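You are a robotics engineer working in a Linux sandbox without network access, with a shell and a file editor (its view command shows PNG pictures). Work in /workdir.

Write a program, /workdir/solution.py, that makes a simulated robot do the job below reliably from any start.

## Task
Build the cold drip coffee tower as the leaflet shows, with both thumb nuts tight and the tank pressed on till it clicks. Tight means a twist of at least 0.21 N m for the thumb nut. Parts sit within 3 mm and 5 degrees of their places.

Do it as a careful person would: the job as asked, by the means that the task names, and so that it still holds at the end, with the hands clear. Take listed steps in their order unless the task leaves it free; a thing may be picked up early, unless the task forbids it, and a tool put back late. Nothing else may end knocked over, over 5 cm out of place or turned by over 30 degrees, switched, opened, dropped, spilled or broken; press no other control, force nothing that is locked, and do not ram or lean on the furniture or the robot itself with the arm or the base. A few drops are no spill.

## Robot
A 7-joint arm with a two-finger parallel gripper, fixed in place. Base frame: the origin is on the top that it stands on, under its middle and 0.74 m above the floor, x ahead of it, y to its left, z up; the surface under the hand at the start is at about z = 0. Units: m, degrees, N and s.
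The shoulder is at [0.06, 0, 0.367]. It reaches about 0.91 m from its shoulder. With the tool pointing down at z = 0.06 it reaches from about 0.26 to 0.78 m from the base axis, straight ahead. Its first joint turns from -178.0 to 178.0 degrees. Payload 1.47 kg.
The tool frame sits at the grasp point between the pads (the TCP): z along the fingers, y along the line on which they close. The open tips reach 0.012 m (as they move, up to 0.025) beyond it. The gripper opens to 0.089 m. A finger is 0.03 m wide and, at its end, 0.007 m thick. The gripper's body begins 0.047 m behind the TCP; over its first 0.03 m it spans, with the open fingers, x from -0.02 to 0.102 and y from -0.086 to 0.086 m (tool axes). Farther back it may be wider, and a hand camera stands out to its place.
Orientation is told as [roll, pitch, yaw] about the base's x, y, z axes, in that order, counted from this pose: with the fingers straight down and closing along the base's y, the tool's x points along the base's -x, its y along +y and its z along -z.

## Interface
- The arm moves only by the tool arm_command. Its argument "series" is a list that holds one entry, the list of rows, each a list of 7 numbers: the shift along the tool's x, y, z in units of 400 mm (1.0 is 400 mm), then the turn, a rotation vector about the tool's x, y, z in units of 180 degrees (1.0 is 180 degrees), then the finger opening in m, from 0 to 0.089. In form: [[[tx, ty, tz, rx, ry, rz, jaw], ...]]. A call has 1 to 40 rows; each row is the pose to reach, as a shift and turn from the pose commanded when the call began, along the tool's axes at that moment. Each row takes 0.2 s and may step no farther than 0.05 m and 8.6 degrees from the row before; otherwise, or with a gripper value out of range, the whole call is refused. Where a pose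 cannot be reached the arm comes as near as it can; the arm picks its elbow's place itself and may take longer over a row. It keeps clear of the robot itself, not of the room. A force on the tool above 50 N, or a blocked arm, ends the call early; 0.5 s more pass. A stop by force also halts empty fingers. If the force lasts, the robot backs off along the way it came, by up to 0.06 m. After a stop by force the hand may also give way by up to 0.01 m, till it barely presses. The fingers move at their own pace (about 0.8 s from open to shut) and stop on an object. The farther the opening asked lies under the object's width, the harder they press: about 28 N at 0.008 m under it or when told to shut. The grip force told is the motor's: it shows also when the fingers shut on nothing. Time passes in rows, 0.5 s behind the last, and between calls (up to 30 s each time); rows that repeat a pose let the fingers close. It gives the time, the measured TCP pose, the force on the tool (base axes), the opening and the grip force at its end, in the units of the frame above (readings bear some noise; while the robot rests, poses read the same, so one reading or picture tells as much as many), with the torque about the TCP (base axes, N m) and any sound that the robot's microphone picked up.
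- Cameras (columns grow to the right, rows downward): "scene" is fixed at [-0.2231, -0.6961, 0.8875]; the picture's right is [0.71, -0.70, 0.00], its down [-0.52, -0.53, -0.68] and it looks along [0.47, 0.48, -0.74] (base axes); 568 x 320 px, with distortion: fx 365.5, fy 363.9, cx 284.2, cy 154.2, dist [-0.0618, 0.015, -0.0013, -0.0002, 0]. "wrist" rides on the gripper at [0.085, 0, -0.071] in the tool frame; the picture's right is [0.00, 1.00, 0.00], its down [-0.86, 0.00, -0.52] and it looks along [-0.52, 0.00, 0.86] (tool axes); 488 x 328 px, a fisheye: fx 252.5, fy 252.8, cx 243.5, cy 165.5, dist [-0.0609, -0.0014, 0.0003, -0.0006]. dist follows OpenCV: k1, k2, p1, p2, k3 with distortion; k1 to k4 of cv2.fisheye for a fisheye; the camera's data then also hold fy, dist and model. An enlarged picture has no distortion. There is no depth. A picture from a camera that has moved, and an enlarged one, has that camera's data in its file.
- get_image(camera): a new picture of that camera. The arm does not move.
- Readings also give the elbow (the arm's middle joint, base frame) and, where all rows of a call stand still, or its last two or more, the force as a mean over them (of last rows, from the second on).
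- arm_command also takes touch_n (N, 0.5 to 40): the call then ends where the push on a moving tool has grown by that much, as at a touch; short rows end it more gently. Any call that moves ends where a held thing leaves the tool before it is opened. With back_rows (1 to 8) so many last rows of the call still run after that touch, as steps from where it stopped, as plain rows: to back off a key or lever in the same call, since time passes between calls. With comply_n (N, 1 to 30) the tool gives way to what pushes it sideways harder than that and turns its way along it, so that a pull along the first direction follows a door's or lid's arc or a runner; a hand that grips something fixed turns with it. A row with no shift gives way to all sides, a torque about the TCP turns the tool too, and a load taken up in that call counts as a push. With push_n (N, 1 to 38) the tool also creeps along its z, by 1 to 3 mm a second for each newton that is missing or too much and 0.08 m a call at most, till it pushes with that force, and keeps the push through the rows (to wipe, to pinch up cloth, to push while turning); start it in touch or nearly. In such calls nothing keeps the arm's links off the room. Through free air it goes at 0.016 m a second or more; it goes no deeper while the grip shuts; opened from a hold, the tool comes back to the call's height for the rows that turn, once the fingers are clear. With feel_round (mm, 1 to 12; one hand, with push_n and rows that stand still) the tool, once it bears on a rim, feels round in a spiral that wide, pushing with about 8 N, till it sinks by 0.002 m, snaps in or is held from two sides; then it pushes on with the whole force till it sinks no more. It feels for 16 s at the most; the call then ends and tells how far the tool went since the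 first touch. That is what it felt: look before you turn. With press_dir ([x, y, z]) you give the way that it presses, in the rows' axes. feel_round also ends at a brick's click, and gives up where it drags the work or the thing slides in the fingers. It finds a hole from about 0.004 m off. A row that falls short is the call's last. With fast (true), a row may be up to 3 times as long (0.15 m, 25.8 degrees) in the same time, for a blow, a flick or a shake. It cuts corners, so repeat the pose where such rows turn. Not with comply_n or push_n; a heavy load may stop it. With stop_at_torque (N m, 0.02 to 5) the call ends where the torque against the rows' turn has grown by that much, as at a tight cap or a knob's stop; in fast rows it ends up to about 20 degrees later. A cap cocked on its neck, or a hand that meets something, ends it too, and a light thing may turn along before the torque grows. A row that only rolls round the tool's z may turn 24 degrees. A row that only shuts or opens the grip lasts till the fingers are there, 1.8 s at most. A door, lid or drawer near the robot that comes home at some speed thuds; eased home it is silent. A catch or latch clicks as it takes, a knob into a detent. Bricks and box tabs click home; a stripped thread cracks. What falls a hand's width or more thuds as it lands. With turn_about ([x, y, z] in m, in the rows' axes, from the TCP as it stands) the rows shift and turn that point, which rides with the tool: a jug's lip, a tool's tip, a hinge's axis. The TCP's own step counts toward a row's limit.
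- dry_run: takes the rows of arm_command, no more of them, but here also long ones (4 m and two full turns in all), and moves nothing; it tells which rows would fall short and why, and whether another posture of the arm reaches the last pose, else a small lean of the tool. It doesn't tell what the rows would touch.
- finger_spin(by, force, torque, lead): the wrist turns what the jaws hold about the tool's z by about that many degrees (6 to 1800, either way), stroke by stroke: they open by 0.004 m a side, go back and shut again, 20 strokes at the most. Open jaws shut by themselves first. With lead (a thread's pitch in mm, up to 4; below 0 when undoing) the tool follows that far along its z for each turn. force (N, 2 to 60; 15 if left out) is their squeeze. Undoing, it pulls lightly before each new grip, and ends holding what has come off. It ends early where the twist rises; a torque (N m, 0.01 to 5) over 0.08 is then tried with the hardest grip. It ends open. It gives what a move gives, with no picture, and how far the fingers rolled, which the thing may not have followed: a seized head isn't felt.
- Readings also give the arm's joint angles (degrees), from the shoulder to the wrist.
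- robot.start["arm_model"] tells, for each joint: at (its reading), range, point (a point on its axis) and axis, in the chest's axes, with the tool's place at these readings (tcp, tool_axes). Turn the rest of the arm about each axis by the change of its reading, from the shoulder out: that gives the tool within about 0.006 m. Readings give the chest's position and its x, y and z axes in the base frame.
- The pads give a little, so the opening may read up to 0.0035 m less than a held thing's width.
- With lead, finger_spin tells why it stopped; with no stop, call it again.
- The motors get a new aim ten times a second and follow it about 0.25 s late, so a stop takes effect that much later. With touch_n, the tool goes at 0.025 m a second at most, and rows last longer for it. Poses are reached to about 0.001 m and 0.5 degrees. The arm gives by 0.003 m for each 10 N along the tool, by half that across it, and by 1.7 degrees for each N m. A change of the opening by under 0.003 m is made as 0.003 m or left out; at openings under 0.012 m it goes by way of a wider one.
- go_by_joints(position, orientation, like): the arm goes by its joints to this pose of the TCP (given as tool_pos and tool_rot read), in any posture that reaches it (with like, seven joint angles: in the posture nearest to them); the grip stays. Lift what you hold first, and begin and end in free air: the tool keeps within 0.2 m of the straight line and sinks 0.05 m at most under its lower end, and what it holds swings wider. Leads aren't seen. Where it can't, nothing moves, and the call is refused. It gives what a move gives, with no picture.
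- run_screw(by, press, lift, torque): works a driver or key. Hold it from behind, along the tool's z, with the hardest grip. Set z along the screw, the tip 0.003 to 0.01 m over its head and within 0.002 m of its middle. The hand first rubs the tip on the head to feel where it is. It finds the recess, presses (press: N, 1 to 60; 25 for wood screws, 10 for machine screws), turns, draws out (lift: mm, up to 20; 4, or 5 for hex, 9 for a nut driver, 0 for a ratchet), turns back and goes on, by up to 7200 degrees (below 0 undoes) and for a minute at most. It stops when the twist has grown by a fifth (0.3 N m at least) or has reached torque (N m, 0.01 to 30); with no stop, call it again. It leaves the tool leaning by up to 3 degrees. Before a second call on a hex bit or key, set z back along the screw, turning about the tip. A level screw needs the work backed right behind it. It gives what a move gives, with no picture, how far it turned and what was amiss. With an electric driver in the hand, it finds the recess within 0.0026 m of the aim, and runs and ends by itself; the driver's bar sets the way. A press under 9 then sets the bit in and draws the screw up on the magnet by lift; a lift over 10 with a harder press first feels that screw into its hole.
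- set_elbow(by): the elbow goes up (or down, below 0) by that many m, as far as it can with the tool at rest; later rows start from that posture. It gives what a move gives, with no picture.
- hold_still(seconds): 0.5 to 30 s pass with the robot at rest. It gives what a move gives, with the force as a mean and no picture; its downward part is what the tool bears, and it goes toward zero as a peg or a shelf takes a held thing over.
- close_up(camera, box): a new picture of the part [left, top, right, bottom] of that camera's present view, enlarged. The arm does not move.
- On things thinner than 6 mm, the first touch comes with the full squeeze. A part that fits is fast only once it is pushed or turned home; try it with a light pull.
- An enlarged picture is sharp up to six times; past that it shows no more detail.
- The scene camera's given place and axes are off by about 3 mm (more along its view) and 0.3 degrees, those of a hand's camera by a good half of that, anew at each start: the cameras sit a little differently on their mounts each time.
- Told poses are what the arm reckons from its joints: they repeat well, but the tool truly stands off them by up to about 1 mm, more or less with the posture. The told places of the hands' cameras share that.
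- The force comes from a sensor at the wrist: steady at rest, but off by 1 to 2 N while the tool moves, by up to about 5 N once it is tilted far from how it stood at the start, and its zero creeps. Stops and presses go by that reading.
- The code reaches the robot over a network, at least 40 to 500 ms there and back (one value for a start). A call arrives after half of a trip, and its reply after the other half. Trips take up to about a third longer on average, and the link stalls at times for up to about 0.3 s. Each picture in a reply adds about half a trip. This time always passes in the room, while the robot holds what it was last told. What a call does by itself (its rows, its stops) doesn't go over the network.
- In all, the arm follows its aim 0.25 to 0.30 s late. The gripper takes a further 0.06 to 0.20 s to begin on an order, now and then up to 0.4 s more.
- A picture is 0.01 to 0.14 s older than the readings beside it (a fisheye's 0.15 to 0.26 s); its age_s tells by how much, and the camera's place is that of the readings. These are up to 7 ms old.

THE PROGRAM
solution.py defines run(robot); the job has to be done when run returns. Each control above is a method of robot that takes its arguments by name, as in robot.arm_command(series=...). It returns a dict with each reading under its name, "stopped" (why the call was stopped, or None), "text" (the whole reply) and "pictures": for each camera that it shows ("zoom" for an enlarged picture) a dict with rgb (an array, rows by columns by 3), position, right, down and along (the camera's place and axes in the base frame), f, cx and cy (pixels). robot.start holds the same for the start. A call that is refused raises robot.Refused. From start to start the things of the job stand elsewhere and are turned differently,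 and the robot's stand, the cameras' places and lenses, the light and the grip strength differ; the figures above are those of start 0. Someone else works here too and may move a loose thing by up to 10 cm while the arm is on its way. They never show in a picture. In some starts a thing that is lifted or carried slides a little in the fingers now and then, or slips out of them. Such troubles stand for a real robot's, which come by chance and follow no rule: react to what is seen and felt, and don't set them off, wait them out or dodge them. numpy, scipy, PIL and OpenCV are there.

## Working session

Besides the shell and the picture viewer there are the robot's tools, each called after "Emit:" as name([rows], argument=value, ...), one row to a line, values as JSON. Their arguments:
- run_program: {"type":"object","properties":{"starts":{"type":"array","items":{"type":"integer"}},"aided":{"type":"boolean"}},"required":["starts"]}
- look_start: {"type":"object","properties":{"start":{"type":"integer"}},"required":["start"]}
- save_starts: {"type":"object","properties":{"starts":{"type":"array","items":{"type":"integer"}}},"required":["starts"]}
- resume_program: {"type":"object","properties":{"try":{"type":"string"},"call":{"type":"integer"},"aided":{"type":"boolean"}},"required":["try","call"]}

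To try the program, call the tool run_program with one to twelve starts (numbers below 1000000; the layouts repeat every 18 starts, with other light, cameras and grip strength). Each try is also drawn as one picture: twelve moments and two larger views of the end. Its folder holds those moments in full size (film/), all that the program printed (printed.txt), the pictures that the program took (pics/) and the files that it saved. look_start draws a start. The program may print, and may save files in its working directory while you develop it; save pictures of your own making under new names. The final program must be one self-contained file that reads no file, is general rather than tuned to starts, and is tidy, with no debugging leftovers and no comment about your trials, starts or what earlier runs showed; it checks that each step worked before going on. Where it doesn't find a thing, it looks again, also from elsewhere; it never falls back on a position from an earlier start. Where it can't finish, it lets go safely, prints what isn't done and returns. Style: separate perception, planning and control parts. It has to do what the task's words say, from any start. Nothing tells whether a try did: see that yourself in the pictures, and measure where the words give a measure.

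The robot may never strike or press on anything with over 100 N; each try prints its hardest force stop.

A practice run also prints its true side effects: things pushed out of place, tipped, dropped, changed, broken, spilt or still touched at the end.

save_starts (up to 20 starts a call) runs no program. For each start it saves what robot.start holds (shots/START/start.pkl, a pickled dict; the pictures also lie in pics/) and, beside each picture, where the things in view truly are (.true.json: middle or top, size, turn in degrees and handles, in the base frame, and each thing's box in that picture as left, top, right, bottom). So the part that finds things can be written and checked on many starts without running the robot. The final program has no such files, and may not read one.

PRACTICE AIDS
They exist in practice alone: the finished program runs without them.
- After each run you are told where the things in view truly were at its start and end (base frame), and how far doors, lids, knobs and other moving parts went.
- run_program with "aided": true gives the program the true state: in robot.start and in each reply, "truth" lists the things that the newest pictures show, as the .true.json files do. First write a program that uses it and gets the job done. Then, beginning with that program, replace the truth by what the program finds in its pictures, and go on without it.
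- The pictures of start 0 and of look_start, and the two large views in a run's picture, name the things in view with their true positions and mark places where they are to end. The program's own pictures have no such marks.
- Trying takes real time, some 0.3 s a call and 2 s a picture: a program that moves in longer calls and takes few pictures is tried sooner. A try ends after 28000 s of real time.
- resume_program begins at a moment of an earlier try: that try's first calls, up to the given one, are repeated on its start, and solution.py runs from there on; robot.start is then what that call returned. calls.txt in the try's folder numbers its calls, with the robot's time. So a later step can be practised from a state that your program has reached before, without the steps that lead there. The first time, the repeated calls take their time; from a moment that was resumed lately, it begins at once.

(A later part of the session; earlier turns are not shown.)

```bash
cd /workdir && cat src/80_hand.py
```

```text
# ======================================================================================
# Control: taking parts and setting them down
# ======================================================================================

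class Astray(Trouble):
    """A part is not where it was; it should be somewhere round a point."""

    def __init__(self, message, around):
        super().__init__(message)
        self.around = around


class TowerShifted(Trouble):
    """The base is not where it was."""


class Hand:
    """Takes a part, keeps track of how it sits between the fingers, and lets go of it."""

    def __init__(self, arm, camera, planner):
        self.arm, self.camera, self.planner, self.world = arm, camera, planner, planner.world
        self.kind = self.hold = self.first_hold = self.origin = None
        self.way_out, self.free_level = [], 0.0

    @property
    def part(self):
        return Thing(self.kind, self.arm.at @ inverse(self.hold.tool))

    @property
    def points(self):
        return load_points(self.kind, self.hold)

    def look(self, thing):
        return self.camera.zoom(thing.skin(0.01), 0.012)

    def _sight(self, move, views):
        """Adds a look at the part to the views, and gives the way's poses for where the part shows in them."""
        thing, way = move.thing, move.pick
        view = self.look(thing)
        if view is not None:
            slack, screens = PROPPED if thing.propped else SHIFTED, self.world.standing(thing)
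            views.append(view)
            seen, _ = local_fit(Thing(thing.kind, way.at), views, slack, screens)
            if len(views) > 1 and (seen is None or not borne_out(seen, [view], screens)):
                seen, _ = local_fit(Thing(thing.kind, way.at), [view], slack, screens)
            if seen is None:
                raise Astray(f"the {thing.kind.name} is not where it was", thing.middle)
            thing.at = seen.at
        poses = [(thing.at if views else way.at) @ inverse(way.at) @ T for T in way.poses]
        if gap(poses[-1], way.poses[-1])[0] > np.clip(way.room - 0.001, 0.002, 0.008):
            raise Trouble(f"the {thing.kind.name} stands aside from where it was expected")
        return poses

    def _feel_to(self, target, thing, step):
        if self.arm.line(target, step, touch_n=5) and gap(self.arm.at, target)[0] > 0.003:
            raise Astray(f"the hand met something on its way to the {thing.kind.name}", thing.middle)

    def _approach(self, move):
        """Goes down the way to the part, by sight."""
        views = []
        self.arm.set_jaw(move.pick.jaw)
        self.arm.travel(move.pick.joints, hand_points(move.pick.jaw)[::3])
        poses = self._sight(move, views)
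        self.way_out = poses[-2::-1]
        for target in poses[1:-1]:
            self._feel_to(target, move.thing, 0.04)
        poses = self._sight(move, views)
        if gap(self.arm.aim, poses[-2])[0] > 0.0015:
            self.arm.go(poses[-2])
        self._feel_to(poses[-1], move.thing, 0.003)
        self.way_out = poses[-2::-1]

    def _gripped(self, thing, hold):
        """Where the part is once the pads have shut on it: midway between them, and on the ground as before."""
        view, across, planned = self.look(thing), self.arm.at[:3, 1] * (1, 1, 0), thing.at @ hold.tool
        centred = shifted(planned, across * (across @ (self.arm.at - planned)[:3, 3])) @ inverse(hold.shut.tool)
        part = self.world.grounded(Thing(thing.kind, centred))
        return local_fit(part, [view], GRIPPED, self.world.standing())[0] or part

    def take(self, move):
        """Takes the part and lifts it clear."""
        thing, width = move.thing, move.hold.width
        self._approach(move)
        self.arm.set_jaw(width - 0.012)
        self.arm.rest()
        if not -0.006 < self.arm.opening - width < 0.005:
            self.arm.set_jaw(move.pick.jaw)
            raise Astray(f"the fingers did not close on the {thing.kind.name}", thing.middle)
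        self.world.loose.remove(thing)
        self.hold = self.first_hold = Hold(width, inverse(self._gripped(thing, move.hold).at) @ self.arm.at)
        self.kind, self.origin = thing.kind, move.pick
        self.withdraw()
        self.check()

    def withdraw(self):
        """Goes back up into free air, the way it came."""
        for target in self.way_out:
            if target[2, 3] > self.arm.at[2, 3] + 0.002:
                self.arm.go(target)
        self.arm.rise(self.free_level)
        self.way_out, self.free_level = [], 0.0

    def holds(self):
        return self.hold is not None and self.arm.opening > self.hold.width - 0.007

    def check(self):
        """Looks how the part sits in the fingers by now. Depth is hard to tell, so it takes a clear sign to change it."""
        view, part = self.look(self.part), self.part
        if not self.holds():
            raise Trouble(f"the {self.kind.name} slipped out of the fingers")
        if view is None:
            return
        held, firm = local_fit(part, [view], HELD, frame=pose(part.middle, turn_between(Z, part.middle - view.eye)))
        slid, loose = local_fit(part, [view], SLID, frame=self.arm.at)
        stirred = held is None or gap(held.at, part.at)[0] > 0.0008
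        seen = slid if loose > firm + (0.04 if stirred else 0.25) else held
        if seen is not None and gap(seen.at, part.at)[0] > 0.0005:
            self.hold = Hold(self.hold.width, inverse(seen.at) @ self.arm.at)

    def sits_badly(self):
        shift, angle = gap(self.hold.tool, self.first_hold.tool)
        return shift > 0.006 or angle > 7

    def lower(self, level, slowly, touch=4):
        """Lowers the tool to level, the last stretch slowly, and tells whether it touched something before."""
        for aim, step in ((level + slowly, 0.04), (level, 0.0015)):
            drop = self.arm.aim[2, 3] - aim
            if drop > 0.002 and self.arm.line(shifted(self.arm.aim, -Z * drop), step, touch_n=touch):
                return True
        return False

    def let_go(self, jaw):
        """Opens the fingers and gives the part as it was left. From then on, withdrawing takes the fingers well over it."""
        part = self.part
        self.arm.set_jaw(jaw)
        self.kind = self.hold = None
        lowest = apply(self.arm.at, finger_points(0.0))[:, 2].min()
        self.free_level = self.arm.at[2, 3] + max(s.top for s in part.solids) + 0.025 - lowest
        return part

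    def set_down(self, spot):
        """Stands the part on the table at spot."""
        way = self.planner.place(self.part, spot, self.hold, SPOT_TOP)
        if way is None:
            raise Trouble(f"the {self.kind.name} cannot be set down there")
        self.arm.travel(way.joints, self.points)
        self.check()
        tool = way.at @ self.hold.tool
        self.arm.go(shifted(tool, Z * (way.poses[0][2, 3] - tool[2, 3])))
        self.way_out = [self.arm.aim]
        self.lower(tool[2, 3] - 0.012, slowly=0.024)
        self.world.loose.append(Thing(self.let_go(way.jaw).kind, way.at))
        self.withdraw()

    def put_back(self):
        """Leaves the part where it was taken."""
        way = self.origin
        self.arm.travel(way.joints, self.points)
        self.way_out = way.poses[-2::-1]
        for target in way.poses[1:]:
            if self.arm.line(target, 0.005, touch_n=4):
                break
        self.world.loose.append(Thing(self.let_go(way.jaw).kind, way.at))
        self.withdraw()

    def empty(self):
        """Sets down what it holds, and rises into free air."""
        self.withdraw()
        if self.holds():
            spot = self.planner.spot_for(self.part, self.hold)
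            self.put_back() if spot is None else self.set_down(spot)
```

```bash
cd /workdir && cat src/70_arm.py src/75_scout.py src/40_camera.py
```

```text
# ======================================================================================
# Control: the arm
# ======================================================================================

class Arm:
    """Moves the tool in the base frame and keeps the newest readings."""

    def __init__(self, robot, planner):
        self.robot, self.planner = robot, planner
        self.jaw, self.clicks, self.trail = OPEN, 0, []
        self._read(robot.start)

    def _read(self, reply):
        """Takes in a reply, and tells why its call was stopped, if it was."""
        self.text, self.stopped, self.resting = reply["text"], reply["stopped"], False
        self.at = self.aim = pose(reply["tool_pos"], tool_axes(*reply["tool_rot"][::-1]))
        self.joints, self.opening = np.array(reply["joint angles"]), reply["opening"]
        self.clicks += any(line.startswith("heard") and ("snap" in line or "click" in line)
                           for line in self.text.splitlines())
        return self.stopped

    def _aimed_at(self, aim):
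        """Takes aim as the pose last commanded, unless the reply speaks against that."""
        off, askew = gap(aim, self.at)
        if off < 0.0022 and askew < 1.5 and "measured one" not in self.text:
            self.aim = aim

    def _row(self, target):
        step = inverse(self.aim) @ target
        spin = Rotation.from_matrix(step[:3, :3]).as_rotvec(degrees=True)
        return [float(v) for v in (*step[:3, 3] / 0.4, *spin / 180, self.jaw)]

    def line(self, target, step=0.04, **how):
        """Goes straight to target in rows of that length, and tells why it stopped short, if it did."""
        start, (length, angle) = self.aim, gap(self.aim, target)
        count = int(np.clip(np.ceil(max(length / step, angle / 7)), 1, 40))
        rows = [self._row(between(start, target, (k + 1) / count)) for k in range(count)]
        if self._read(self.robot.arm_command(series=[rows], **how)):
            way = target[:3, 3] - start[:3, 3]
            target = between(start, target, np.clip((self.at - start)[:3, 3] @ way / (way @ way + 1e-9), 0, 1))
        self._aimed_at(target)
        return self.stopped

    def go(self, target, **how):
        """Goes straight to target, where nothing should be in the way."""
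        if self.line(target, **how) or self.aim is not target and self.line(target, **how):
            raise Trouble(f"the arm was stopped: {self.stopped}")

    def rise(self, level):
        """Goes straight up to level, as far as it can."""
        target = shifted(self.aim, Z * (level - self.aim[2, 3]))
        if level > self.aim[2, 3] and not self.line(target) and self.aim is not target:
            self.line(target)

    def _by_joints(self, joints):
        target = self.planner.kinematics.forward(joints)
        angles = Rotation.from_matrix(target[:3, :3] @ TOOL_DOWN).as_euler("xyz", degrees=True)
        try:
            reply = self.robot.go_by_joints(position=target[:3, 3].tolist(), orientation=angles.tolist(), like=joints.tolist())
        except self.robot.Refused:
            if gap(self.aim, target)[0] > 0.3:
                raise Trouble("the arm finds no way") from None
            return self.go(target)
        if self._read(reply):
            raise Trouble(f"the arm was stopped: {self.stopped}")
        self._aimed_at(target)

    def travel(self, goal, points):
        """Goes by joints to the posture goal; points are the hand and its load, in the tool's frame."""
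        for stop in self.planner.route(self.joints, goal, points, self.trail):
            start = self.joints
            self.trail = [start] + self.trail[:3]
            count = int(np.ceil(np.abs((stop - start) * (1, 1.2, 1, 1, 0.7, 0.7, 0.3)).max() / 65))
            for k in range(count):
                self._by_joints(start + (stop - start) * (k + 1) / count)

    def rest(self):
        """Lets the arm come to rest."""
        if not self.resting:
            aim = self.aim
            self._read(self.robot.hold_still(seconds=0.5))
            self.aim, self.resting = aim, True

    def set_jaw(self, opening):
        opening = float(np.clip(opening, 0, OPEN))
        if opening != self.jaw:
            self.jaw = opening
            self.line(self.aim)

    def push_down(self, force):
        """Pushes straight down with that force for a while."""
        down = (self.aim[:3, :3].T @ -Z).tolist()
        self._read(self.robot.arm_command(series=[[self._row(self.aim)] * 10], push_n=force, press_dir=down))

    def spin(self, degrees, torque, lead):
        """Turns what lies between the jaws like a nut, and tells whether the twist rose to the torque."""
        self._read(self.robot.finger_spin(by=degrees, force=15, torque=torque, lead=lead))
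        return "rose to the torque" in self.text


# ======================================================================================
# Control: looking about
# ======================================================================================

class Scout:
    """Takes the camera about with an empty hand, and enters what it finds into the world."""

    def __init__(self, arm, camera, planner):
        self.arm, self.camera, self.planner, self.world = arm, camera, planner, planner.world

    def visit(self, joints):
        """Goes to that posture, and tells whether it got there."""
        if joints is None:
            return False
        try:
            self.arm.set_jaw(OPEN)
            self.arm.travel(joints, hand_points(OPEN)[::3])
        except Trouble:
            return False
        return True

    def _pictures(self, postures):
        postures = sorted((joints for joints in postures if joints is not None), key=lambda q: q[0] + q[2])
        return [self.camera.whole() for joints in postures if self.visit(joints)]

    def _survey(self, spin):
        """Pictures of the whole table."""
        depth, width, _ = self.world.table.half
        spots = [apply(self.world.table.at, (u * depth, v * width, 0.02))
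                 for u in (-0.45, 0.4) for v in (-0.72, -0.36, 0, 0.36, 0.72)]
        outward = [(spot - SHOULDER) * (1, 1, 0) for spot in spots]
        spots = [spot - out + unit(out) * np.clip(np.linalg.norm(out), 0.2, 0.72) for spot, out in zip(spots, outward)]
        return self._pictures(self.planner.vantage(spot, 0.45, spin) for spot in spots)

    def _finder(self, views, ruled_out=()):
        return Finder(self.world, views, self.world.table.at[:3, 3], 1.0, ruled_out)

    def _find_leaflet(self, views):
        for foot in self._finder(views).guess([LEAFLET_FOOT]):
            facing = pose(axes=turn(Z, 180 * (foot.at[:3, 1] @ self.world.table.at[:3, 0] < 0)))
            leaflet = fit(Thing(LEAFLET, foot.at @ facing), views, (0.01, 0.01, 0.0005, 0.2, 0.2, 3), (0.025, 0.01, 0.005))[0]
            self.world.fixtures = leaflet.solids + [s.moved(leaflet.at) for s in LEAFLET_PROP]

    def _calibrate(self):
        """Looks at the base from four sides, which shows how the camera sits on the hand."""
        base, looks = self.world.base, []
        yaws = [bearing(base.at[:3, 0]) + 45 + 90 * k for k in range(4)]
        for yaw in sorted(yaws, key=lambda yaw: wrap(180 + bearing(base.middle - SHOULDER) - yaw)):
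            if self.visit(self.planner.posture(pose(base.at[:3, 3] + Z * 0.31, tool_axes(yaw)), hand_points(OPEN)[::3])):
                views = [self.camera.zoom(apply(base.at, (x, 0, ROD_TOP)), 0.02) for x in (-ROD_X, ROD_X)]
                views += [self.camera.zoom(apply(base.at, Z * PLATE_TOP), 0.06), self.camera.whole()]
                looks.append([view for view in views if view is not None])
        if len(looks) < 2:
            raise Trouble("the base cannot be looked at from enough sides")
        self.camera.error, self.world.base = calibrate(base, looks)

    def explore(self):
        """Finds the leaflet, the base, the boards and the parts."""
        self.arm.rise(0.36)
        views = []
        for spin in (0, 90, -90):
            views += self._survey(spin)
            self.camera.learn_tint(views)
            self._find_leaflet(views)
            self.world.base = next(iter(self._finder(views).guess([BASE])), None)
            if self.world.fixtures and self.world.base:
                break
        else:
            raise Trouble("the base or the leaflet is not to be seen")
        self.world.unknown = 0.09
        self._calibrate()
        views = [view.mount(self.camera.error) for view in views]
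        self.world.boards = self._finder(views).guess([PEG_BOARD, RACK])
        self._sift(views, self.world.table.at[:3, 3], 1.0)
        self._search_table(lambda missing: missing)
        self._turn_peg_board()

    def _turn_peg_board(self):
        """The pegs are on the side where the long sleeves stand."""
        for board in self.world.boards:
            sides = [apply(inverse(board.at), thing.middle)[1] for thing in self.world.loose_of(LONG_SLEEVE)]
            if board.kind is PEG_BOARD and sum(sides) < 0:
                board.at = board.at @ pose(axes=turn(Z, 180))

    def _inspect(self, guesses, spin):
        """Looks closely at each guess, and enters the parts that are truly there."""
        def screens(guess):
            return STAND + self.world.standing() + [s for other in guesses if other is not guess for s in other.solids]

        def peak(guess):
            return guess.middle + Z * 0.002

        waiting = sorted(guesses, key=lambda guess: bearing(guess.middle - SHOULDER))
        while waiting:
            first = waiting.pop(0)
            joints = self.planner.vantage(peak(first), 0.36, spin, screens(first))
            if not self.visit(joints if joints is not None else self.planner.vantage(peak(first), 0.42, spin)):
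                continue
            others = [guess for guess in waiting if self.camera.shows_well(guess, screens(guess))]
            for guess in [first] + others:
                view = self.camera.zoom(guess.skin(0.02), 0.03)
                if view is not None:
                    self.world.admit(Finder(self.world, [view], guess.middle, 0.035).identify(list(dict.fromkeys(PARTS))))
            waiting = [guess for guess in waiting if guess not in others]

    def _sift(self, views, around, radius, spin=0):
        """Inspects the spots where the views suggest a missing part, the likeliest first."""
        ruled_out = []
        for toppled, vague in ((False, 0), (False, 0), (True, 0), (False, 3)):
            if not self.world.missing() or not views:
                break
            finder = Finder(self.world, views, around, radius, ruled_out)
            guesses = finder.guess([SOMETHING] * vague or self.world.missing(), toppled)
            self._inspect(guesses, spin)
            ruled_out += [guess.middle for guess in guesses]

    def _search_table(self, wanted):
        """Surveys the table from other sides as long as wanted(missing kinds) holds."""
        for spin in (70, -70):
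            if wanted(self.world.missing()):
                self._sift(self._survey(spin), self.world.table.at[:3, 3], 1.0, spin)

    def search(self, kind, around):
        """Takes stock again round a point where a part went astray; if it is not there, on the whole table."""
        around = around * (1, 1, 0)
        self.world.loose = [t for t in self.world.loose if np.linalg.norm((t.middle - around)[:2]) > 0.12]
        views = self._pictures(self.planner.vantage(around, 0.42, spin) for spin in (0, 90, -90))
        self._sift(views, around, 0.25)
        self._search_table(lambda missing: kind in missing)

    def views_round(self, thing):
        """Enlarged pictures of a part on the tower, from two sides."""
        top = apply(thing.at, Z * (thing.kind.height + 0.002))
        screens = [s for s in self.world.standing() if s.distance(top) > 0.005]
        return [self.camera.zoom(thing.skin(0.01), 0.02) for spin in (-45, 45)
                if self.visit(self.planner.vantage(top, 0.48, spin, screens))]

    def find_tower(self):
        """Finds the base again after it has been shifted."""
        base, unknown = self.world.base, self.world.unknown
        self.world.unknown = World.unknown
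        views = self._pictures(self.planner.vantage(base.at[:3, 3], 0.52, spin) for spin in (0, 90, -90))
        self.world.unknown = unknown
        for guess in Finder(replace(self.world, base=None, built=[]), views, base.at[:3, 3], 0.2).guess([BASE]):
            guess.at = guess.at @ pose(axes=turn(Z, 180 * (guess.at[:3, 0] @ base.at[:3, 0] < 0)))
            self.world.move_tower(fit(guess, views, SHIFTED, (0.008, 0.003))[0].at)


class Camera:
    """Takes pictures with the wrist camera, and knows how it truly sits on the hand."""

    def __init__(self, robot, arm):
        self.robot, self.arm = robot, arm
        self.lens = View(robot.start["pictures"]["wrist"])
        self.mount, self.error, self.tint = inverse(arm.at) @ self.lens.told, np.eye(4), None

    def _view(self, picture, load=()):
        view = View(picture, self.arm.opening).mount(self.error)
        view.tint, view.load = self.tint, list(load)
        self.arm.at = view.told @ inverse(self.mount)
        return view

    def learn_tint(self, views):
        self.tint = table_tint(views)
        for view in views:
            view.tint = self.tint

    def whole(self):
        self.arm.rest()
        return self._view(self.robot.get_image(camera="wrist")["pictures"]["wrist"])

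    def sees(self, points):
        """Which of the points lie in the present view."""
        self.lens.at = self.arm.at @ self.mount @ self.error
        return self.lens.inside(points)

    def shows_well(self, thing, screens):
        """Whether thing is near, in full view, and seen from above but not straight down."""
        if not self.sees(thing.skin(0.03)).all():
            return False
        sight = thing.middle - self.lens.eye
        hand = [s.moved(self.arm.at).grown(0.006, 0.006) for s in finger_solids(self.arm.opening) + palm_solids()[:1]]
        return (np.linalg.norm(sight) < 0.45 and angle_between(sight, -Z) > 12 and angle_between(sight, self.lens.at[:3, 2]) < 30
                and not any(hidden(point, self.lens.eye, screens + hand) for point in (thing.middle, thing.at[:3, 3] + Z * 0.004)))

    def zoom(self, points, margin, load=()):
        """An enlarged picture of the points, with a margin round them; None if too few of them are in view."""
        self.arm.rest()
        points = np.atleast_2d(points)
        seen = self.sees(points)
        if seen.mean() < 0.25:
            return None
        pixels = self.lens.project(points[seen])
        rim = margin * self.lens.focal[0] / np.linalg.norm(points[seen] - self.lens.eye, axis=1).min()
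        middle, half = (pixels.min(0) + pixels.max(0)) / 2, np.maximum(np.ptp(pixels, axis=0) / 2 + rim, 40)
        corners = np.clip([middle - half, middle + half], 0, self.lens.size)
        return self._view(self.robot.close_up(camera="wrist", box=corners.ravel().tolist())["pictures"]["zoom"], load)
```

```bash
cd /workdir && cat src/32_fit.py; cat dev/hook.py; cat dev/build.sh
```

```text
# ======================================================================================
# Perception: fitting a part's model to the edges in pictures
# ======================================================================================

# How far a thing is likely to be from where it is expected: along three axes (m) and about them (degrees).
SHIFTED = (0.003, 0.003, 0.0007, 0, 0, 2.5)
PROPPED = (0.003, 0.003, 0.001, 5, 5, 5)
GRIPPED = (0.001, 0.001, 0, 0, 0, 1.5)
HELD = (0.0008, 0.0008, 0, 0, 0, 0)
SLID = (0.005, 0.0002, 0.005, 0, 5, 0)
SEATED = (0.0012, 0.0012, 0.0008, 0, 0, 0.6)
LEANING = (0.001, 0.001, 0.001, 2, 2, 0)
LOOSENED = (0.002, 0.002, 0.004, 0, 0, 0)
TIPPED = (0.003, 0.003, 0.004, 5, 5, 2)


@dataclass
class Edges:
    """Points on a thing's edges in one view. Normals lie square to the line of sight and point outward."""
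    points: np.ndarray
    tangents: np.ndarray
    normals: np.ndarray
    materials: np.ndarray
    outer: np.ndarray


def visible_edges(thing, view, screens=()):
    """The edges of thing that neither it, nor the hand, nor the screening solids hide."""
    solids = thing.solids
    bodies = [s.grown(-0.0003, 0.0002) for s in solids]
    found = []
    for k, solid in enumerate(solids + [mark.moved(thing.at) for mark in thing.kind.marks]):
        points, tangents, outer = solid.edges(view.eye, thing.kind.edge_step)
        seen, outer = view.inside(points), outer & (solid.material != "rim")
        for body in bodies[:k] + bodies[k + 1:]:
            entry = body.entry(view.eye, points)
            if body.material != "glass":
                seen &= entry > (0.994 if solid.material == "rim" else 1.0)
            if body.material == solid.material:
                outer &= np.isinf(entry)
        normals = unit(np.cross(tangents, points - view.eye))
        normals *= np.sign(((points - solid.at[:3, 3]) * normals).sum(1, keepdims=True) + 1e-12)
        found.append([column[seen] for column in (points, tangents, normals, np.full(len(points), solid.material), outer)])
    columns = [np.concatenate(column) for column in zip(*found)]
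    seen = np.ones(len(columns[0]), bool)
    for screen in [s.grown(0.0008, 0.0008) for s in view.hand + view.load] + [s for s in screens if s.material != "glass"]:
        seen &= screen.entry(view.eye, columns[0]) > 1
    return Edges(*(column[seen] for column in columns))


def colour_response(view, edges, offsets):
    """Along each outline point's normal: how well the part's material ends there."""
    span = max(2, int(round(0.006 / (offsets[1] - offsets[0]))))
    wider = np.linspace(-1, 1, len(offsets) + 2 * span) * (offsets[-1] + span * (offsets[1] - offsets[0]))
    pixels = view.project(edges.points[:, None] + edges.normals[:, None] * wider[:, None])
    like, used = np.zeros(pixels.shape[:2], np.float32), np.zeros(len(pixels), bool)
    for material in set(edges.materials[edges.outer]) & set(view.materials):
        rows = edges.outer & (edges.materials == material)
        like[rows], used[rows] = view.sample(view.materials[material], pixels[rows]), True
    step = np.r_[np.ones(span), 0, -np.ones(span)] / span
    return ndimage.correlate1d(like, step, axis=1)[:, span:-span].clip(0), used


def edge_response(view, edges, offsets):
    """Along each point's normal: how clearly an edge runs there."""
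    distance = np.linalg.norm(edges.points - view.eye, axis=1).mean()
    blur = max(offsets[1] - offsets[0], distance / view.focal[0])
    across = edges.points[:, None] + edges.normals[:, None] * offsets[:, None]
    levels = sum(view.sample(view.levels, view.project(across + edges.tangents[:, None] * blur * k))
                 for k in (-1.5, -0.5, 0.5, 1.5)) / 4
    sigma = blur / (offsets[1] - offsets[0])
    slope = ndimage.gaussian_filter1d(levels, sigma, axis=1, order=1, mode="nearest") * sigma * 2.5
    strength = np.linalg.norm(slope + 0.8 * (slope - slope.mean(2, keepdims=True)), axis=2)
    crest = strength / (ndimage.maximum_filter1d(strength, 2 * int(2 * sigma + 0.5) + 1, axis=1) + 1e-6)
    return strength ** 2 / (strength ** 2 + 0.07 ** 2) * crest ** 4, np.ones(len(strength), bool)


def climb(responses, offsets, rates, slack):
    """The small motion that brings the edges onto the best responses, and the mean response there.

    Rates tell how each point moves along its normal with each freedom; slack is how far each is likely to go."""
    reach, rows, rates = offsets[-1], np.arange(len(rates)), rates * slack
    spacing = offsets[1] - offsets[0]

    def worth(motions, blur):
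        smooth = np.pad(ndimage.gaussian_filter1d(responses, blur, axis=1), ((0, 0), (1, 1)))
        columns = np.rint((motions @ rates.T + reach) / spacing).astype(int).clip(-1, len(offsets)) + 1
        return smooth[rows, columns].mean(1) * np.exp(-0.02 * (motions ** 2).sum(1))

    spread = np.minimum(1.2, 0.7 * reach / (np.abs(rates).max(0) + 1e-9))
    trials = np.random.default_rng(0).normal(size=(500, len(slack))) * spread * np.linspace(0, 1, 500)[:, None] ** 0.5
    motions = trials[np.argsort(-worth(trials, 2.5))[:5]]
    for motion in motions:
        for window in np.array([4, 3, 3, 2, 2, 1.5, 1.5, 1.2]) * spacing:
            near = responses * np.exp(-0.5 * ((offsets - (rates @ motion)[:, None]) / window) ** 2)
            peak = near.max(1)
            weights = peak ** 2 / window ** 2 / 4
            wanted = near ** 2 @ offsets / ((near ** 2).sum(1) + 1e-12)
            motion[:] = np.linalg.solve(rates.T * weights @ rates + np.eye(len(slack)), rates.T @ (weights * wanted))
    scores = worth(motions, 0.8)
    return motions[scores.argmax()] * slack, scores.max()


def nudged(T, frame, motion):
    """T after a small motion (shift, then rotation vector) along and about the axes of frame."""
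    return frame @ pose(motion[:3], Rotation.from_rotvec(motion[3:]).as_matrix()) @ inverse(frame) @ T


def edge_rates(edges, frame):
    arms = np.cross(edges.points - frame[:3, 3], edges.normals)
    return np.hstack([edges.normals @ frame[:3, :3], arms @ frame[:3, :3]])


def fit(thing, views, slack, reaches, respond=edge_response, screens=(), frame=None):
    """The thing moved to where it matches the views best, and how well it matches (0 to 1).

    Slack (three in m, three in degrees) counts along the axes of frame: by default the base's, at the thing."""
    slack = np.array(slack) * (1, 1, 1, *np.radians([1, 1, 1])) + 1e-7
    score = 0.0
    for reach in reaches:
        offsets, about = np.linspace(-reach, reach, 41), pose(thing.middle) if frame is None else frame
        responses, rates = [], []
        for view in views:
            edges = visible_edges(thing, view, screens)
            if len(edges.points) > 5:
                response, used = respond(view, edges, offsets)
                responses.append(response[used])
                rates.append(edge_rates(edges, about)[used])
        if sum(map(len, rates)) < 12:
            return thing, 0.0
        motion, score = climb(np.vstack(responses), offsets, np.vstack(rates), slack)
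        thing = Thing(thing.kind, nudged(thing.at, about, motion))
    return thing, score


def calibrate(base, looks):
    """The wrist camera's mounting error and the base's pose, from looks (lists of views) from several sides."""
    error, likely = np.eye(4), np.r_[[0.0017] * 3, [0.003] * 3, 0.01, 0.01, 0.0007, 0.001, 0.001, 0.05]
    total = np.zeros(12)
    for reaches, slack in (((0.007, 0.003), 0.003), ((0.002, 0.001), 0.001), ((0.001,), 0.0005)):
        rates, wanted = [], []
        for views in looks:
            views = [view.mount(error) for view in views]
            seen, score = fit(base, views, (slack,) * 3 + (150 * slack,) * 3, reaches)
            for view in views:
                edges = visible_edges(base, view)
                weights = score / (0.0003 + 0.001 * np.linalg.norm(edges.points - view.eye, axis=1))
                rates.append(np.hstack([-edge_rates(edges, view.at), edge_rates(edges, base.at)]) * weights[:, None])
                moved = apply(seen.at @ inverse(base.at), edges.points) - edges.points
                wanted.append((moved * edges.normals).sum(1) * weights)
        rates, wanted = np.vstack(rates), np.concatenate(wanted)
        step = least_squares(lambda p: np.r_[rates @ p - wanted, (total + p) / likely], np.zeros(12),
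                             loss="soft_l1", x_scale=likely).x
        total += step
        error, base = nudged(error, error, step[:6]), Thing(base.kind, nudged(base.at, base.at, step[6:]))
    return error, Thing(base.kind, pose(base.at[:3, 3], turn(Z, bearing(base.at[:3, 0]))))


def colour_share(thing, views, screens=()):
    """How well the colours of thing end at its outline (0 to 1)."""
    shares = [np.zeros(1)]
    for view in views:
        edges = visible_edges(thing, view, screens)
        if len(edges.points) > 5:
            response, used = colour_response(view, edges, np.linspace(-0.001, 0.001, 5))
            shares.append(response[used, 2])
    return np.concatenate(shares).mean()


def local_fit(thing, views, slack, screens=(), frame=None):
    """The thing fitted to the views, and how well they bear it out; None and 0 if they don't.

    It is tried where it is expected, and where edges or colours farther off draw it."""
    views, reach = [view for view in views if view is not None], 3.5 * max(slack[:3])
    starts = [thing] + [fit(thing, views, slack, (reach, reach / 2.5), respond, screens, frame)[0]
                        for respond in (edge_response, colour_response) if reach > 0.004]
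    fine = np.minimum(slack, (0.0012, 0.0012, 0.0012, 2, 2, 2))
    fits = [fit(start, views, fine, (0.0025, 0.001), edge_response, screens, frame)[0] for start in starts]
    shares = [evidence(seen, views, screens)[0] for seen in fits]
    worths = [(share + 0.5 * colour_share(seen, views, screens)) * (share > convincing(thing.kind) - 0.05)
              for seen, share in zip(fits, shares)]
    return (fits[int(np.argmax(worths))], max(worths)) if max(worths) > 0 else (None, 0.0)


def convincing(kind):
    """The share of its edges that a part shows at least, where it truly is."""
    return 0.47 if kind.clear else 0.7


def borne_out(thing, views, screens=()):
    return evidence(thing, views, screens)[0] > convincing(thing.kind) - 0.05


def evidence(thing, views, screens=()):
    """How well the views show the edges of thing (0 to 1), and the mean length of these edges."""
    found = [(view, visible_edges(thing, view, screens)) for view in views]
    responses = [edge_response(view, edges, np.linspace(-0.002, 0.002, 41))[0][:, 16:25].max(1)
                 for view, edges in found if len(edges.points) > 5]
    if not responses:
        return 0.0, 0.0
    return np.concatenate(responses).mean(), sum(map(len, responses)) * thing.kind.edge_step / len(views)


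# ---------------- dev hook (never part of the final program) ----------------
import time as _tm, pickle as _pk, traceback as _tb, os as _os, copy as _cp
np.set_printoptions(precision=4,suppress=True,linewidth=200)
_KINDS={k.name:k for k in PARTS+[BASE,ROD,RODS,PEG_BOARD,RACK,SOMETHING,LEAFLET,LEAFLET_FOOT]}
_R=None; _B=None; _N=[0]
def _t(th): return None if th is None else (th.kind.name,th.at.copy())
def _s(th): return 'None' if th is None else '%s %s t%.1f y%.1f'%(th.kind.name,np.round(th.middle*1000,1).tolist(),th.tilt,bearing(th.at[:3,0] if th.tilt<45 or th.tilt>135 else th.at[:3,2]))
def _v(v):
    d={k:x for k,x in v.__dict__.items() if k not in('levels','materials','hand','rgb','load')}; d['free']=None
    d['load']=[(s.at,s.half,s.material) for s in v.load]; d['jpg']=cv2.imencode('.png',v.rgb)[1]; return d
def _sol(ss): return [(s.at,tuple(s.half),s.material) for s in ss]
def _dump(tag,obj):
    _N[0]+=1; _pk.dump(obj,open('d%03d_%s.pkl'%(_N[0],tag),'wb')); return 'd%03d'%_N[0]
def _world(w): return dict(table=_sol([w.table]),unknown=w.unknown,fixtures=_sol(w.fixtures),boards=[_t(t) for t in w.boards],base=_t(w.base),loose=[_t(t) for t in w.loose],built=[_t(t) for t in w.built])
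def _unworld(d,w=None):
    T=lambda t:None if t is None else Thing(_KINDS[t[0]],t[1])
    w=w or World(None); w.table=Solid(*d['table'][0]); w.unknown=d['unknown']; w.fixtures=[Solid(*s) for s in d['fixtures']]
    w.boards=[T(t) for t in d['boards']]; w.base=T(d['base']); w.loose=[T(t) for t in d['loose']]; w.built=[T(t) for t in d['built']]; return w
def _wrap(cls,name,before=None,after=None):
    fn=getattr(cls,name)
    def g(self,*a,**k):
        if before: before(self,*a,**k)
        t0=_tm.process_time()
        try: r=fn(self,*a,**k)
        except Trouble as e: _R.note('!!',name,type(e).__name__,e); raise
        if after: after(self,r,_tm.process_time()-t0,*a,**k)
        return r
    setattr(cls,name,g)
def _hs(m): return str(m.thing.kind.fitting.index(m.hold)) if m.hold in m.thing.kind.fitting else 'F%.0f/%.0f'%(m.hold.width*1e3,angle_between(m.pick.poses[-1][:3,2],-Z))
def _truth(th):
    c=[t for t in _R.__dict__.get('truth',[]) if np.linalg.norm(np.array(t['centre'])-th.middle)<0.02]
    return ' TRUE %s'%[(t['name'],t['centre'],t['tilt']) for t in c] if c else ''
def _install():
    global local_fit
    lf=local_fit
    def local_fit(thing,views,slack,screens=(),frame=None):
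        vs=[v for v in views if v is not None]; r,w=lf(thing,views,slack,screens,frame)
        f=r or thing; ev=evidence(f,vs,screens)
        import sys; who=sys._getframe(1).f_code.co_name
        tag=_dump(who.strip('_'),dict(thing=_t(thing),fit=_t(f),views=[_v(v) for v in vs],slack=slack,frame=frame,screens=_sol(screens),tool=_B.arm.at))
        _R.note(tag,who,'w%.2f'%w if r else 'REJECT','ev%.2f len%.2f'%ev,'d',np.round((f.middle-thing.middle)*1000,1).tolist(),'%.1fdeg'%gap(f.at,thing.at)[1],_s(f),_truth(f))
        return r,w
    def state(b,step):
        _pk.dump(dict(world=_world(b.world),error=b.camera.error,tint=b.camera.tint,start=_START,jaw=b.arm.jaw,call=_R.n),open('state%02d.pkl'%len(b.world.built),'wb'))
        _R.note('=== STEP',len(b.world.built),step.kind.name,'call',_R.n)
    _wrap(Builder,'do',state)
    _wrap(Finder,'guess',None,lambda f,r,t,kinds,toppled=False:_R.note('guess %.1fs'%t,len(kinds),toppled,'; '.join(_s(x) for x in r),
        _dump('guess',dict(views=[_v(v) for v in f.views],world=_world(_B.world),found=[_t(x) for x in r],kinds=[k.name for k in kinds])) if len(r)<len(kinds) or kinds[0] is not BASE and kinds[0] in PARTS else ''))
    fi=Finder.__init__
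    def init(f,world,views,around,radius,ruled_out=()): fi(f,world,views,around,radius,ruled_out); f.args=(_world(world),around,radius)
    Finder.__init__=init
    _wrap(Finder,'identify',None,lambda f,r,t,kinds:_R.note(_dump('identify',dict(views=[_v(v) for v in f.views],args=f.args,found=[_t(x) for x in r])),'identify %.1fs'%t,np.round(f.args[1]*1000).tolist(),'; '.join(_s(x)+' ev%.2f'%evidence(x,f.views)[0] for x in r)))
    _wrap(Planner,'move',None,lambda p,m,t,*a:_R.note('move %.1fs'%t,_s(m.thing),'hold',_hs(m),'room %.1f'%(m.pick.room*1000),'spot',None if m.spot is None else _s(Thing(m.thing.kind,m.spot))))
    _wrap(Scout,'_calibrate',None,lambda s,r,t:_R.note('calib',s.camera.error[:3,3]*1000,Rotation.from_matrix(s.camera.error[:3,:3]).as_rotvec(degrees=True),_s(s.world.base)))
    _wrap(Hand,'check',None,lambda h,r,t:_R.note('in hand',np.round(inverse(h.hold.tool)[:3,3]*1000,1).tolist(),np.round(inverse(h.hold.tool)[:3,2],3).tolist()))
    _wrap(Fitter,'_insert',None,lambda b,r,t,step,tool:_R.note('insert',r,np.round((b.arm.at[:3,3]-tool[:3,3])*1000,1).tolist()))
    _wrap(Builder,'_recover',lambda b,step,tr:_R.note('RECOVER',type(tr).__name__,tr))
    _wrap(Arm,'travel')
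_run=run
def run(robot):
    global _R,_B,_START
    _R=_Log(robot); _install(); _START=robot.start
    init=Builder.__init__
    def binit(b,r):
        global _B,_START
        _B=b
        if not RESUME: return init(b,r)
        d=_pk.load(open(RESUME,'rb')); now=r.start; _START=r.start=d['start']; init(b,r); b.arm._read(now if 'tool_pos' in now else robot.hold_still(seconds=0.5))
        _unworld(d['world'],b.world); b.camera.error,b.camera.tint,b.arm.jaw=d['error'],d['tint'],d['jaw']; b.scout.explore=lambda:None
        do=b.do; b.do=lambda step:do(step) if len(b.world.built)<=STEPS.index(step)<=LAST else None
    Builder.__init__=binit
    if not RESUME:
        do=Builder.do; Builder.do=lambda b,step:do(b,step) if STEPS.index(step)<=LAST else None
    try: _run(_R)
    except Exception: _R.note(_tb.format_exc()); print(_tb.format_exc()[-600:])
    _R.note('END'); _pk.dump(dict(world=_world(_B.world),start=_START,error=_B.camera.error,tint=_B.camera.tint),open('end.pkl','wb'))
#!/bin/bash
# build.sh final | build.sh [LAST [RESUME_STATE]]
cd /workdir
if [ "$1" = final ]; then cat src/*.py > solution.py
else (cat src/*.py dev/logrobot.py dev/hook.py; echo "LAST=${1:-99}; RESUME='${2}'") > solution.py; fi
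python3 -c "import ast;ast.parse(open('solution.py').read())"; python3 -m pyflakes solution.py 2>/dev/null | head
```

```bash
cd /workdir && cat src/50_plan.py
```

```text
# ======================================================================================
# Planning: postures, ways and grasps
# ======================================================================================

TOWER_TOP, SPOT_TOP = ROD_TOP + 0.03, 0.12


def clearance(points, solids, radii=0.0, enough=0.06):
    """The least distance from the points (or balls) to the solids, counted up to enough."""
    middle = (points.min(0) + points.max(0)) / 2
    spread = np.linalg.norm(points - middle, axis=1).max() + np.max(radii)
    near = [s for s in solids if s.distance(middle) < spread + enough]
    return min([enough] + [(s.distance(points) - radii).min() for s in near])


def along(poses, step):
    """Poses at most step apart on the straight legs between the given ones."""
    yield poses[0]
    for A, B in zip(poses, poses[1:]):
        count = max(1, int(np.ceil(gap(A, B)[0] / step)))
        for k in range(count):
            yield between(A, B, (k + 1) / count)


def load_points(kind, hold):
    """Points on the hand and on the part that it holds, in the tool's frame."""
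    return np.vstack([hand_points(hold.width)[::3], Thing(kind, inverse(hold.tool)).skin(0.008)])


@dataclass
class Way:
    """Straight legs from a pose in free air, reached with joints, down to where the hand has a part at pose at."""
    joints: np.ndarray
    poses: list
    at: np.ndarray
    jaw: float
    room: float


@dataclass
class Move:
    """How thing is taken, and the free spot where it is set down if it cannot go straight to its seat."""
    thing: Thing
    hold: Hold
    pick: Way
    spot: np.ndarray = None


class Planner:
    ARM_ROOM, TRAVEL_ROOM, HAND_ROOM, AMPLE_ROOM, OWN_ROOM = 0.022, 0.028, 0.0025, 0.008, 0.009

    def __init__(self, kinematics, world):
        self.kinematics, self.world, self.chance = kinematics, world, np.random.default_rng(0)

    def arm_margin(self, joints, solids, own_room=ARM_ROOM):
        """How much more room the arm's links have than they need."""
        if not self.kinematics.allows(joints):
            return -1.0
        centres, radii = self.kinematics.balls(joints)
        folded = np.linalg.norm(centres[:2, None] - centres[10:], axis=2) - radii[:2, None] - radii[10:] + 0.018
        own = min(clearance(centres, POLE, radii), clearance(centres[10:], STAND, radii[10:]), folded.min())
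        return min(clearance(centres, solids + [self.world.table], radii) - self.ARM_ROOM, own - own_room)

    def hand_margin(self, tool, points, solids):
        return clearance(apply(tool, points), solids + STAND + POLE + [self.world.table]) - self.TRAVEL_ROOM

    def posture(self, target, points):
        """Joint angles that put the tool at target in free air, or None."""
        solids = self.world.shunned()
        if self.hand_margin(target, points, solids) < 0:
            return None
        return next((q for q in self.kinematics.postures(target) if self.arm_margin(q, solids) > 0.003), None)

    def vantage(self, point, level, spin=0, screens=()):
        """Joint angles at which the camera, level high, looks at point past the screens; None if there are none.

        The hand's turn is near spin, counted from the camera standing outward."""
        pitches = (15, 0, 30, -12, 42)
        turns = sorted(range(-135, 136, 45), key=lambda other: abs(other - spin))
        for spin, pitch in sorted(itertools.product(turns, pitches),
                                  key=lambda pair: turns.index(pair[0]) + 1.5 * pitches.index(pair[1])):
            axes = tool_axes(bearing(point - SHOULDER) + 180 + spin, pitch)
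            sight = axes @ CAMERA[:3, 2]
            eye = point + sight * (level - point[2]) / sight[2]
            if not hidden(point, eye, screens):
                joints = self.posture(pose(eye - axes @ CAMERA[:3, 3], axes), hand_points(OPEN)[::3])
                if joints is not None and -42 < joints[1] and abs(joints[2]) < 50:
                    return joints
        return None

    def can_shift(self, joints, target, points):
        """Whether the tool can go a short way straight to target."""
        joints, solids = self.kinematics.solve(target, joints), self.world.solids()
        return self.arm_margin(joints, solids, 0.012) > 0 and self.hand_margin(target, points, solids) > -0.018

    def follow(self, poses, solids):
        """Joint angles at the first pose from which the arm can follow the straight legs, or None."""
        for start in self.kinematics.postures(poses[0]):
            joints = start
            for k, stop in enumerate(along(poses, 0.05)):
                before, joints = joints, self.kinematics.solve(stop, joints)
                if self.arm_margin(joints, solids, 0.012 if k else 0.025) < 0 or np.abs(joints - before).max() > 90:
                    break
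            else:
                return start
        return None

    def _rises(self, joints):
        """The same posture, and postures higher up and nearer to the middle of the reach."""
        yield joints
        tool = self.kinematics.forward(joints)
        outward = (tool[:3, 3] - SHOULDER) * (1, 1, 0)
        inward = unit(outward) * np.clip(np.linalg.norm(outward), 0.33, 0.55) - outward
        for level, share in ((0.22, 0), (0.32, 0), (0.42, 0), (0.42, 1), (0.52, 1)):
            if level > tool[2, 3] + 0.03:
                raised = self.kinematics.solve(shifted(tool, Z * (level - tool[2, 3]) + share * inward), joints)
                if raised is not None:
                    yield raised
        if abs(joints[2]) > 20:
            yield np.array([joints[0], 0, joints[2], 102, 0, 78, joints[6]])
        for spread in (0, -25, 25):
            yield np.array([joints[0] + joints[2] + spread, 0, 0, 102, 0, 78, joints[6]])

    def _chain(self, stops, points, leeway):
        """The shortest chain of stops from the first to the last that leaves enough room; None if there is none."""
        solids, last = self.world.shunned(), len(stops) - 1

        def margins(joints):
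            return leeway + np.array([self.arm_margin(joints, solids),
                                      self.hand_margin(self.kinematics.forward(joints), points, solids)])

        first_lack, last_lack = (np.maximum(0.002 - margins(end), 0) for end in (stops[0], stops[last]))
        free = {k for k in range(1, last) if margins(stops[k]).min() > 0} | {last}

        def passable(a, b):
            count = int(np.ceil(np.abs((stops[b] - stops[a]) * (1, 1, 1, 1, 0.5, 0.5, 0.3)).max() / 2.5)) + 1
            for share in sorted(np.linspace(0, 1, count + 1)[1:], key=lambda s: abs(s - 0.5)):
                excused = np.maximum(first_lack * (a == 0) * (1 - share ** 2),
                                     last_lack * (b == last) * (1 - (1 - share) ** 2))
                if (margins(stops[a] + share * (stops[b] - stops[a])) + excused).min() < 0:
                    return False
            return True

        queue, reached = [(0.0, [0])], set()
        while queue:
            cost, path = heapq.heappop(queue)
            if path[-1] in reached or len(path) > 1 and not passable(*path[-2:]):
                continue
            if path[-1] == last:
                return [stops[k] for k in path[1:]]
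            reached.add(path[-1])
            for k in free - reached:
                heapq.heappush(queue, (cost + 40 + np.abs(stops[k] - stops[path[-1]])[:6].max(), path + [k]))
        return None

    def route(self, start, goal, points, trail=()):
        """Postures to pass on the way from start to goal; the joints move evenly from each to the next.

        The trail holds postures that the arm has come through."""
        stops = [*self._rises(start), *trail, *list(self._rises(goal))[::-1]]
        for leeway, count in (((0, 0), 0), ((0.005, 0.012), 0), ((0.005, 0.012), 100), ((0.008, 0.012), 250)):
            detours = [stops[k] + self.chance.normal(size=7) * self.chance.uniform(4, 20)
                       for k in self.chance.integers(len(stops), size=count)]
            chain = self._chain(stops[:1] + detours + stops[1:], points, np.array(leeway))
            if chain:
                return chain
        raise Trouble("there is no free way for the arm")

    def way(self, thing, at, hold, rises):
        """The way down to a hand that takes or leaves thing at the pose at; None if it is barred.

        Rises are the way's corners as seen from its end."""
        tool, part = at @ hold.tool, Thing(thing.kind, at)
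        poses = [shifted(tool, rise) for rise in rises[::-1]] + [tool]
        lowest = apply(tool, hand_points(hold.width))[:, 2].min()
        others = [s for s in self.world.solids(without=thing) + self.world.board_solids() if s.top > lowest - 0.0003]
        if lowest < 0.0005:
            return None
        for spare in (0.018, 0.012, 0.007):
            jaw = round(min(OPEN, hold.width + spare), 3)
            points = np.vstack([hand_points(jaw), finger_points(hold.width)])
            if clearance(apply(tool, points), STAND + POLE) < self.OWN_ROOM:
                continue
            room = min(clearance(apply(T, points), others) for T in along([shifted(tool, rises[0]), tool], 0.03))
            if room > self.AMPLE_ROOM or room > self.HAND_ROOM and spare < 0.01:
                break
        else:
            return None
        if clearance(apply(tool, palm_points()), part.solids) < 0.004:
            return None
        load = part.skin(0.006)
        for T in along(poses, 0.03):
            hand = apply(T, hand_points(jaw))
            if (clearance(hand, others) < self.HAND_ROOM or clearance(hand, STAND + POLE) < self.OWN_ROOM
                    or clearance(load + T[:3, 3] - tool[:3, 3], STAND) < 0.003):
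                return None
        joints = self.follow(poses, others)
        return None if joints is None else Way(joints, poses, at, jaw, room)

    def _best(self, ways, enough=4):
        """The roomiest of the first few ways that are not barred."""
        found = []
        for way in ways:
            if way is not None:
                found.append(way)
                if way.room > 2 * self.AMPLE_ROOM or len(found) == enough:
                    break
        return max(found, key=lambda way: way.room, default=None)

    def _turns(self, thing, hold):
        """The poses of the part that look alike; those come first that put the hand's camera outward."""
        step = 15 if thing.kind.round else 180
        alike = [thing.at]
        if thing.kind.reversible:
            alike.append(thing.at @ pose(Z * thing.kind.height, turn(X, 180)))
        options = []
        for at in alike:
            at = Thing(thing.kind, at).levelled().at
            options += [at @ pose(axes=turn(Z, spin)) for spin in range(0, 360, step)]
        outward = unit((thing.middle - SHOULDER) * (1, 1, 0))
        tools = [(at, at @ hold.tool) for at in options]
        tools = [(at, tool) for at, tool in tools if tool[2, 2] < -0.15 and abs(tool[2, 1]) < 0.55]
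        return [at for at, tool in sorted(tools, key=lambda pair: -pair[1][:3, 0] @ outward)]

    def pick(self, thing, hold):
        outward = unit((thing.middle - SHOULDER) * (1, 1, 0))
        rolled = 0.05 < abs(hold.tool[2, 1]) < 0.9
        outs = (0.03, 0.08) if rolled or STAND[0].distance(thing.middle) < 0.16 else (0,)
        ends = [[Z * 0.04 + 0.03 * outward * rolled, Z * 0.12 + out * outward] for out in outs]
        if self.world.in_tower(thing):
            ends = [[Z * 0.04, Z * max(0.07, TOWER_TOP - thing.skin(0.02)[:, 2].min())]]
        return self._best(self.way(thing, at, hold, [Z * 0.018, *end]) for at in self._turns(thing, hold) for end in ends)

    def place(self, thing, goal, hold, top):
        """The way down to goal; at its start the part's foot hangs at the level top at least."""
        rise = max(0.05, top - goal[2, 3])
        return self._best(self.way(thing, at, hold, [Z * rise]) for at in self._turns(Thing(thing.kind, goal), hold))

    def free_spots(self, thing, tilt):
        """Poses at that tilt on the table, with room round them and in easy reach; roomy ones near thing come first."""
        world = self.world
        spots = ground_grid((-0.6, -0.7), (0.7, 0.7), 0.04).reshape(-1, 3).astype(float)
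        others = world.solids(without=thing) + world.board_solids() + STAND
        room = np.min([s.distance(spots + Z * s.at[2, 3].clip(0, 0.08)) - 0.03 * (s.top > 0.15) for s in others], axis=0)
        room -= max(thing.kind.radius, thing.kind.height / 2 * bool(tilt))
        inside = (np.abs(apply(inverse(world.table.at), spots)[:, :2]) < np.array(world.table.half[:2]) - 0.08).all(1)
        reach = np.linalg.norm((spots - SHOULDER)[:, :2], axis=1)
        cost = np.linalg.norm(spots - thing.middle, axis=1) * 0.05 - np.minimum(room, 0.09)
        good = inside & (reach > 0.3) & (reach < 0.6) & (room > 0.025)
        return [pose(spot, turn(Z, bearing(spot - SHOULDER) + spin)) @ thing.kind.resting(tilt)
                for spot in spots[good][np.argsort(cost[good])][:10] for spin in ((0, 180, 90, -90) if tilt else (90,))]

    def _drop(self, kind, hold, tilt):
        """How far over the table a part has to be let go at that tilt, for the hand to stay clear of the table."""
        poses = self._turns(Thing(kind, kind.resting(tilt)), hold)[:None if tilt else 1]
        return max(0.0, 0.001 - max((apply(at @ hold.tool, hand_points(hold.width))[:, 2].min() for at in poses), default=-1))

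    def spot_for(self, thing, hold, later=(), tilt=0):
        """A free spot where thing can be let go with hold, and be taken again with one of the later holds."""
        drop = self._drop(thing.kind, hold, tilt)
        for spot in self.free_spots(thing, tilt):
            if self.place(thing, shifted(spot, Z * drop), hold, SPOT_TOP):
                at, thing.at = thing.at, spot
                good = not later or any(self.pick(thing, other) for other in later)
                thing.at = at
                if good:
                    return shifted(spot, Z * drop)
        return None

    def _turning_holds(self, thing, tilt):
        """The holds with which thing could be let go at that tilt without falling far, the best first."""
        kind, half_turn = thing.kind, min(45, abs(min(thing.tilt, 110) - tilt) / 2)
        leans = sorted((0, 15, -15, 30, -30, 45, -45, 58, -58), key=lambda lean: abs(abs(lean) - half_turn))
        drops = {hold: self._drop(kind, hold.shut, tilt) for hold in (*kind.fitting, *thing.fetching_holds(leans))}
        most = 0.025 if tilt or kind.height < 2.3 * kind.radius else 0.004
        return sorted((hold for hold in drops if drops[hold] < most), key=lambda hold: drops[hold] // 0.004)

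    def _aside(self, thing, later=()):
        """A move that stands thing up on a free spot, or failing that, leaves it where that is easier."""
        kind, stages = thing.kind, thing.kind.stages(thing.tilt)
        for count, tilt in enumerate(stages):
            if tilt:
                lying = Thing(kind, kind.resting(tilt))
                later = [hold for better in stages[:count] if tilt in kind.stances for hold in self._turning_holds(lying, better)]
            for hold in self._turning_holds(thing, tilt):
                pick = self.pick(thing, hold)
                spot = pick and self.spot_for(thing, hold.shut, later, tilt)
                if spot is not None:
                    return Move(thing, hold, pick, spot)
        return None

    def move(self, things, seat):
        """The next move that brings one of the things to seat: straight, by way of a free spot, or by clearing the way."""
        kind = things[0].kind
        holds = []
        for hold in kind.fitting:
            if self.place(things[0], seat, hold.shut, TOWER_TOP):
                holds.append(hold)
                for thing in things:
                    pick = self.pick(thing, hold)
                    if pick:
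                        return Move(thing, hold, pick)
        if not holds:
            raise Trouble(f"the hand cannot bring the {kind.name} to its place")
        neighbours = sorted(set(self.world.loose) - set(things), key=lambda t: np.linalg.norm(t.middle - things[0].middle))
        moves = itertools.chain((self._aside(thing, holds) for thing in things),
                                (self._aside(t) for t in neighbours if np.linalg.norm(t.middle - things[0].middle) < 0.13))
        move = next(filter(None, moves), None)
        if move is None:
            raise Trouble(f"the hand cannot get at the {kind.name}")
        return move
```

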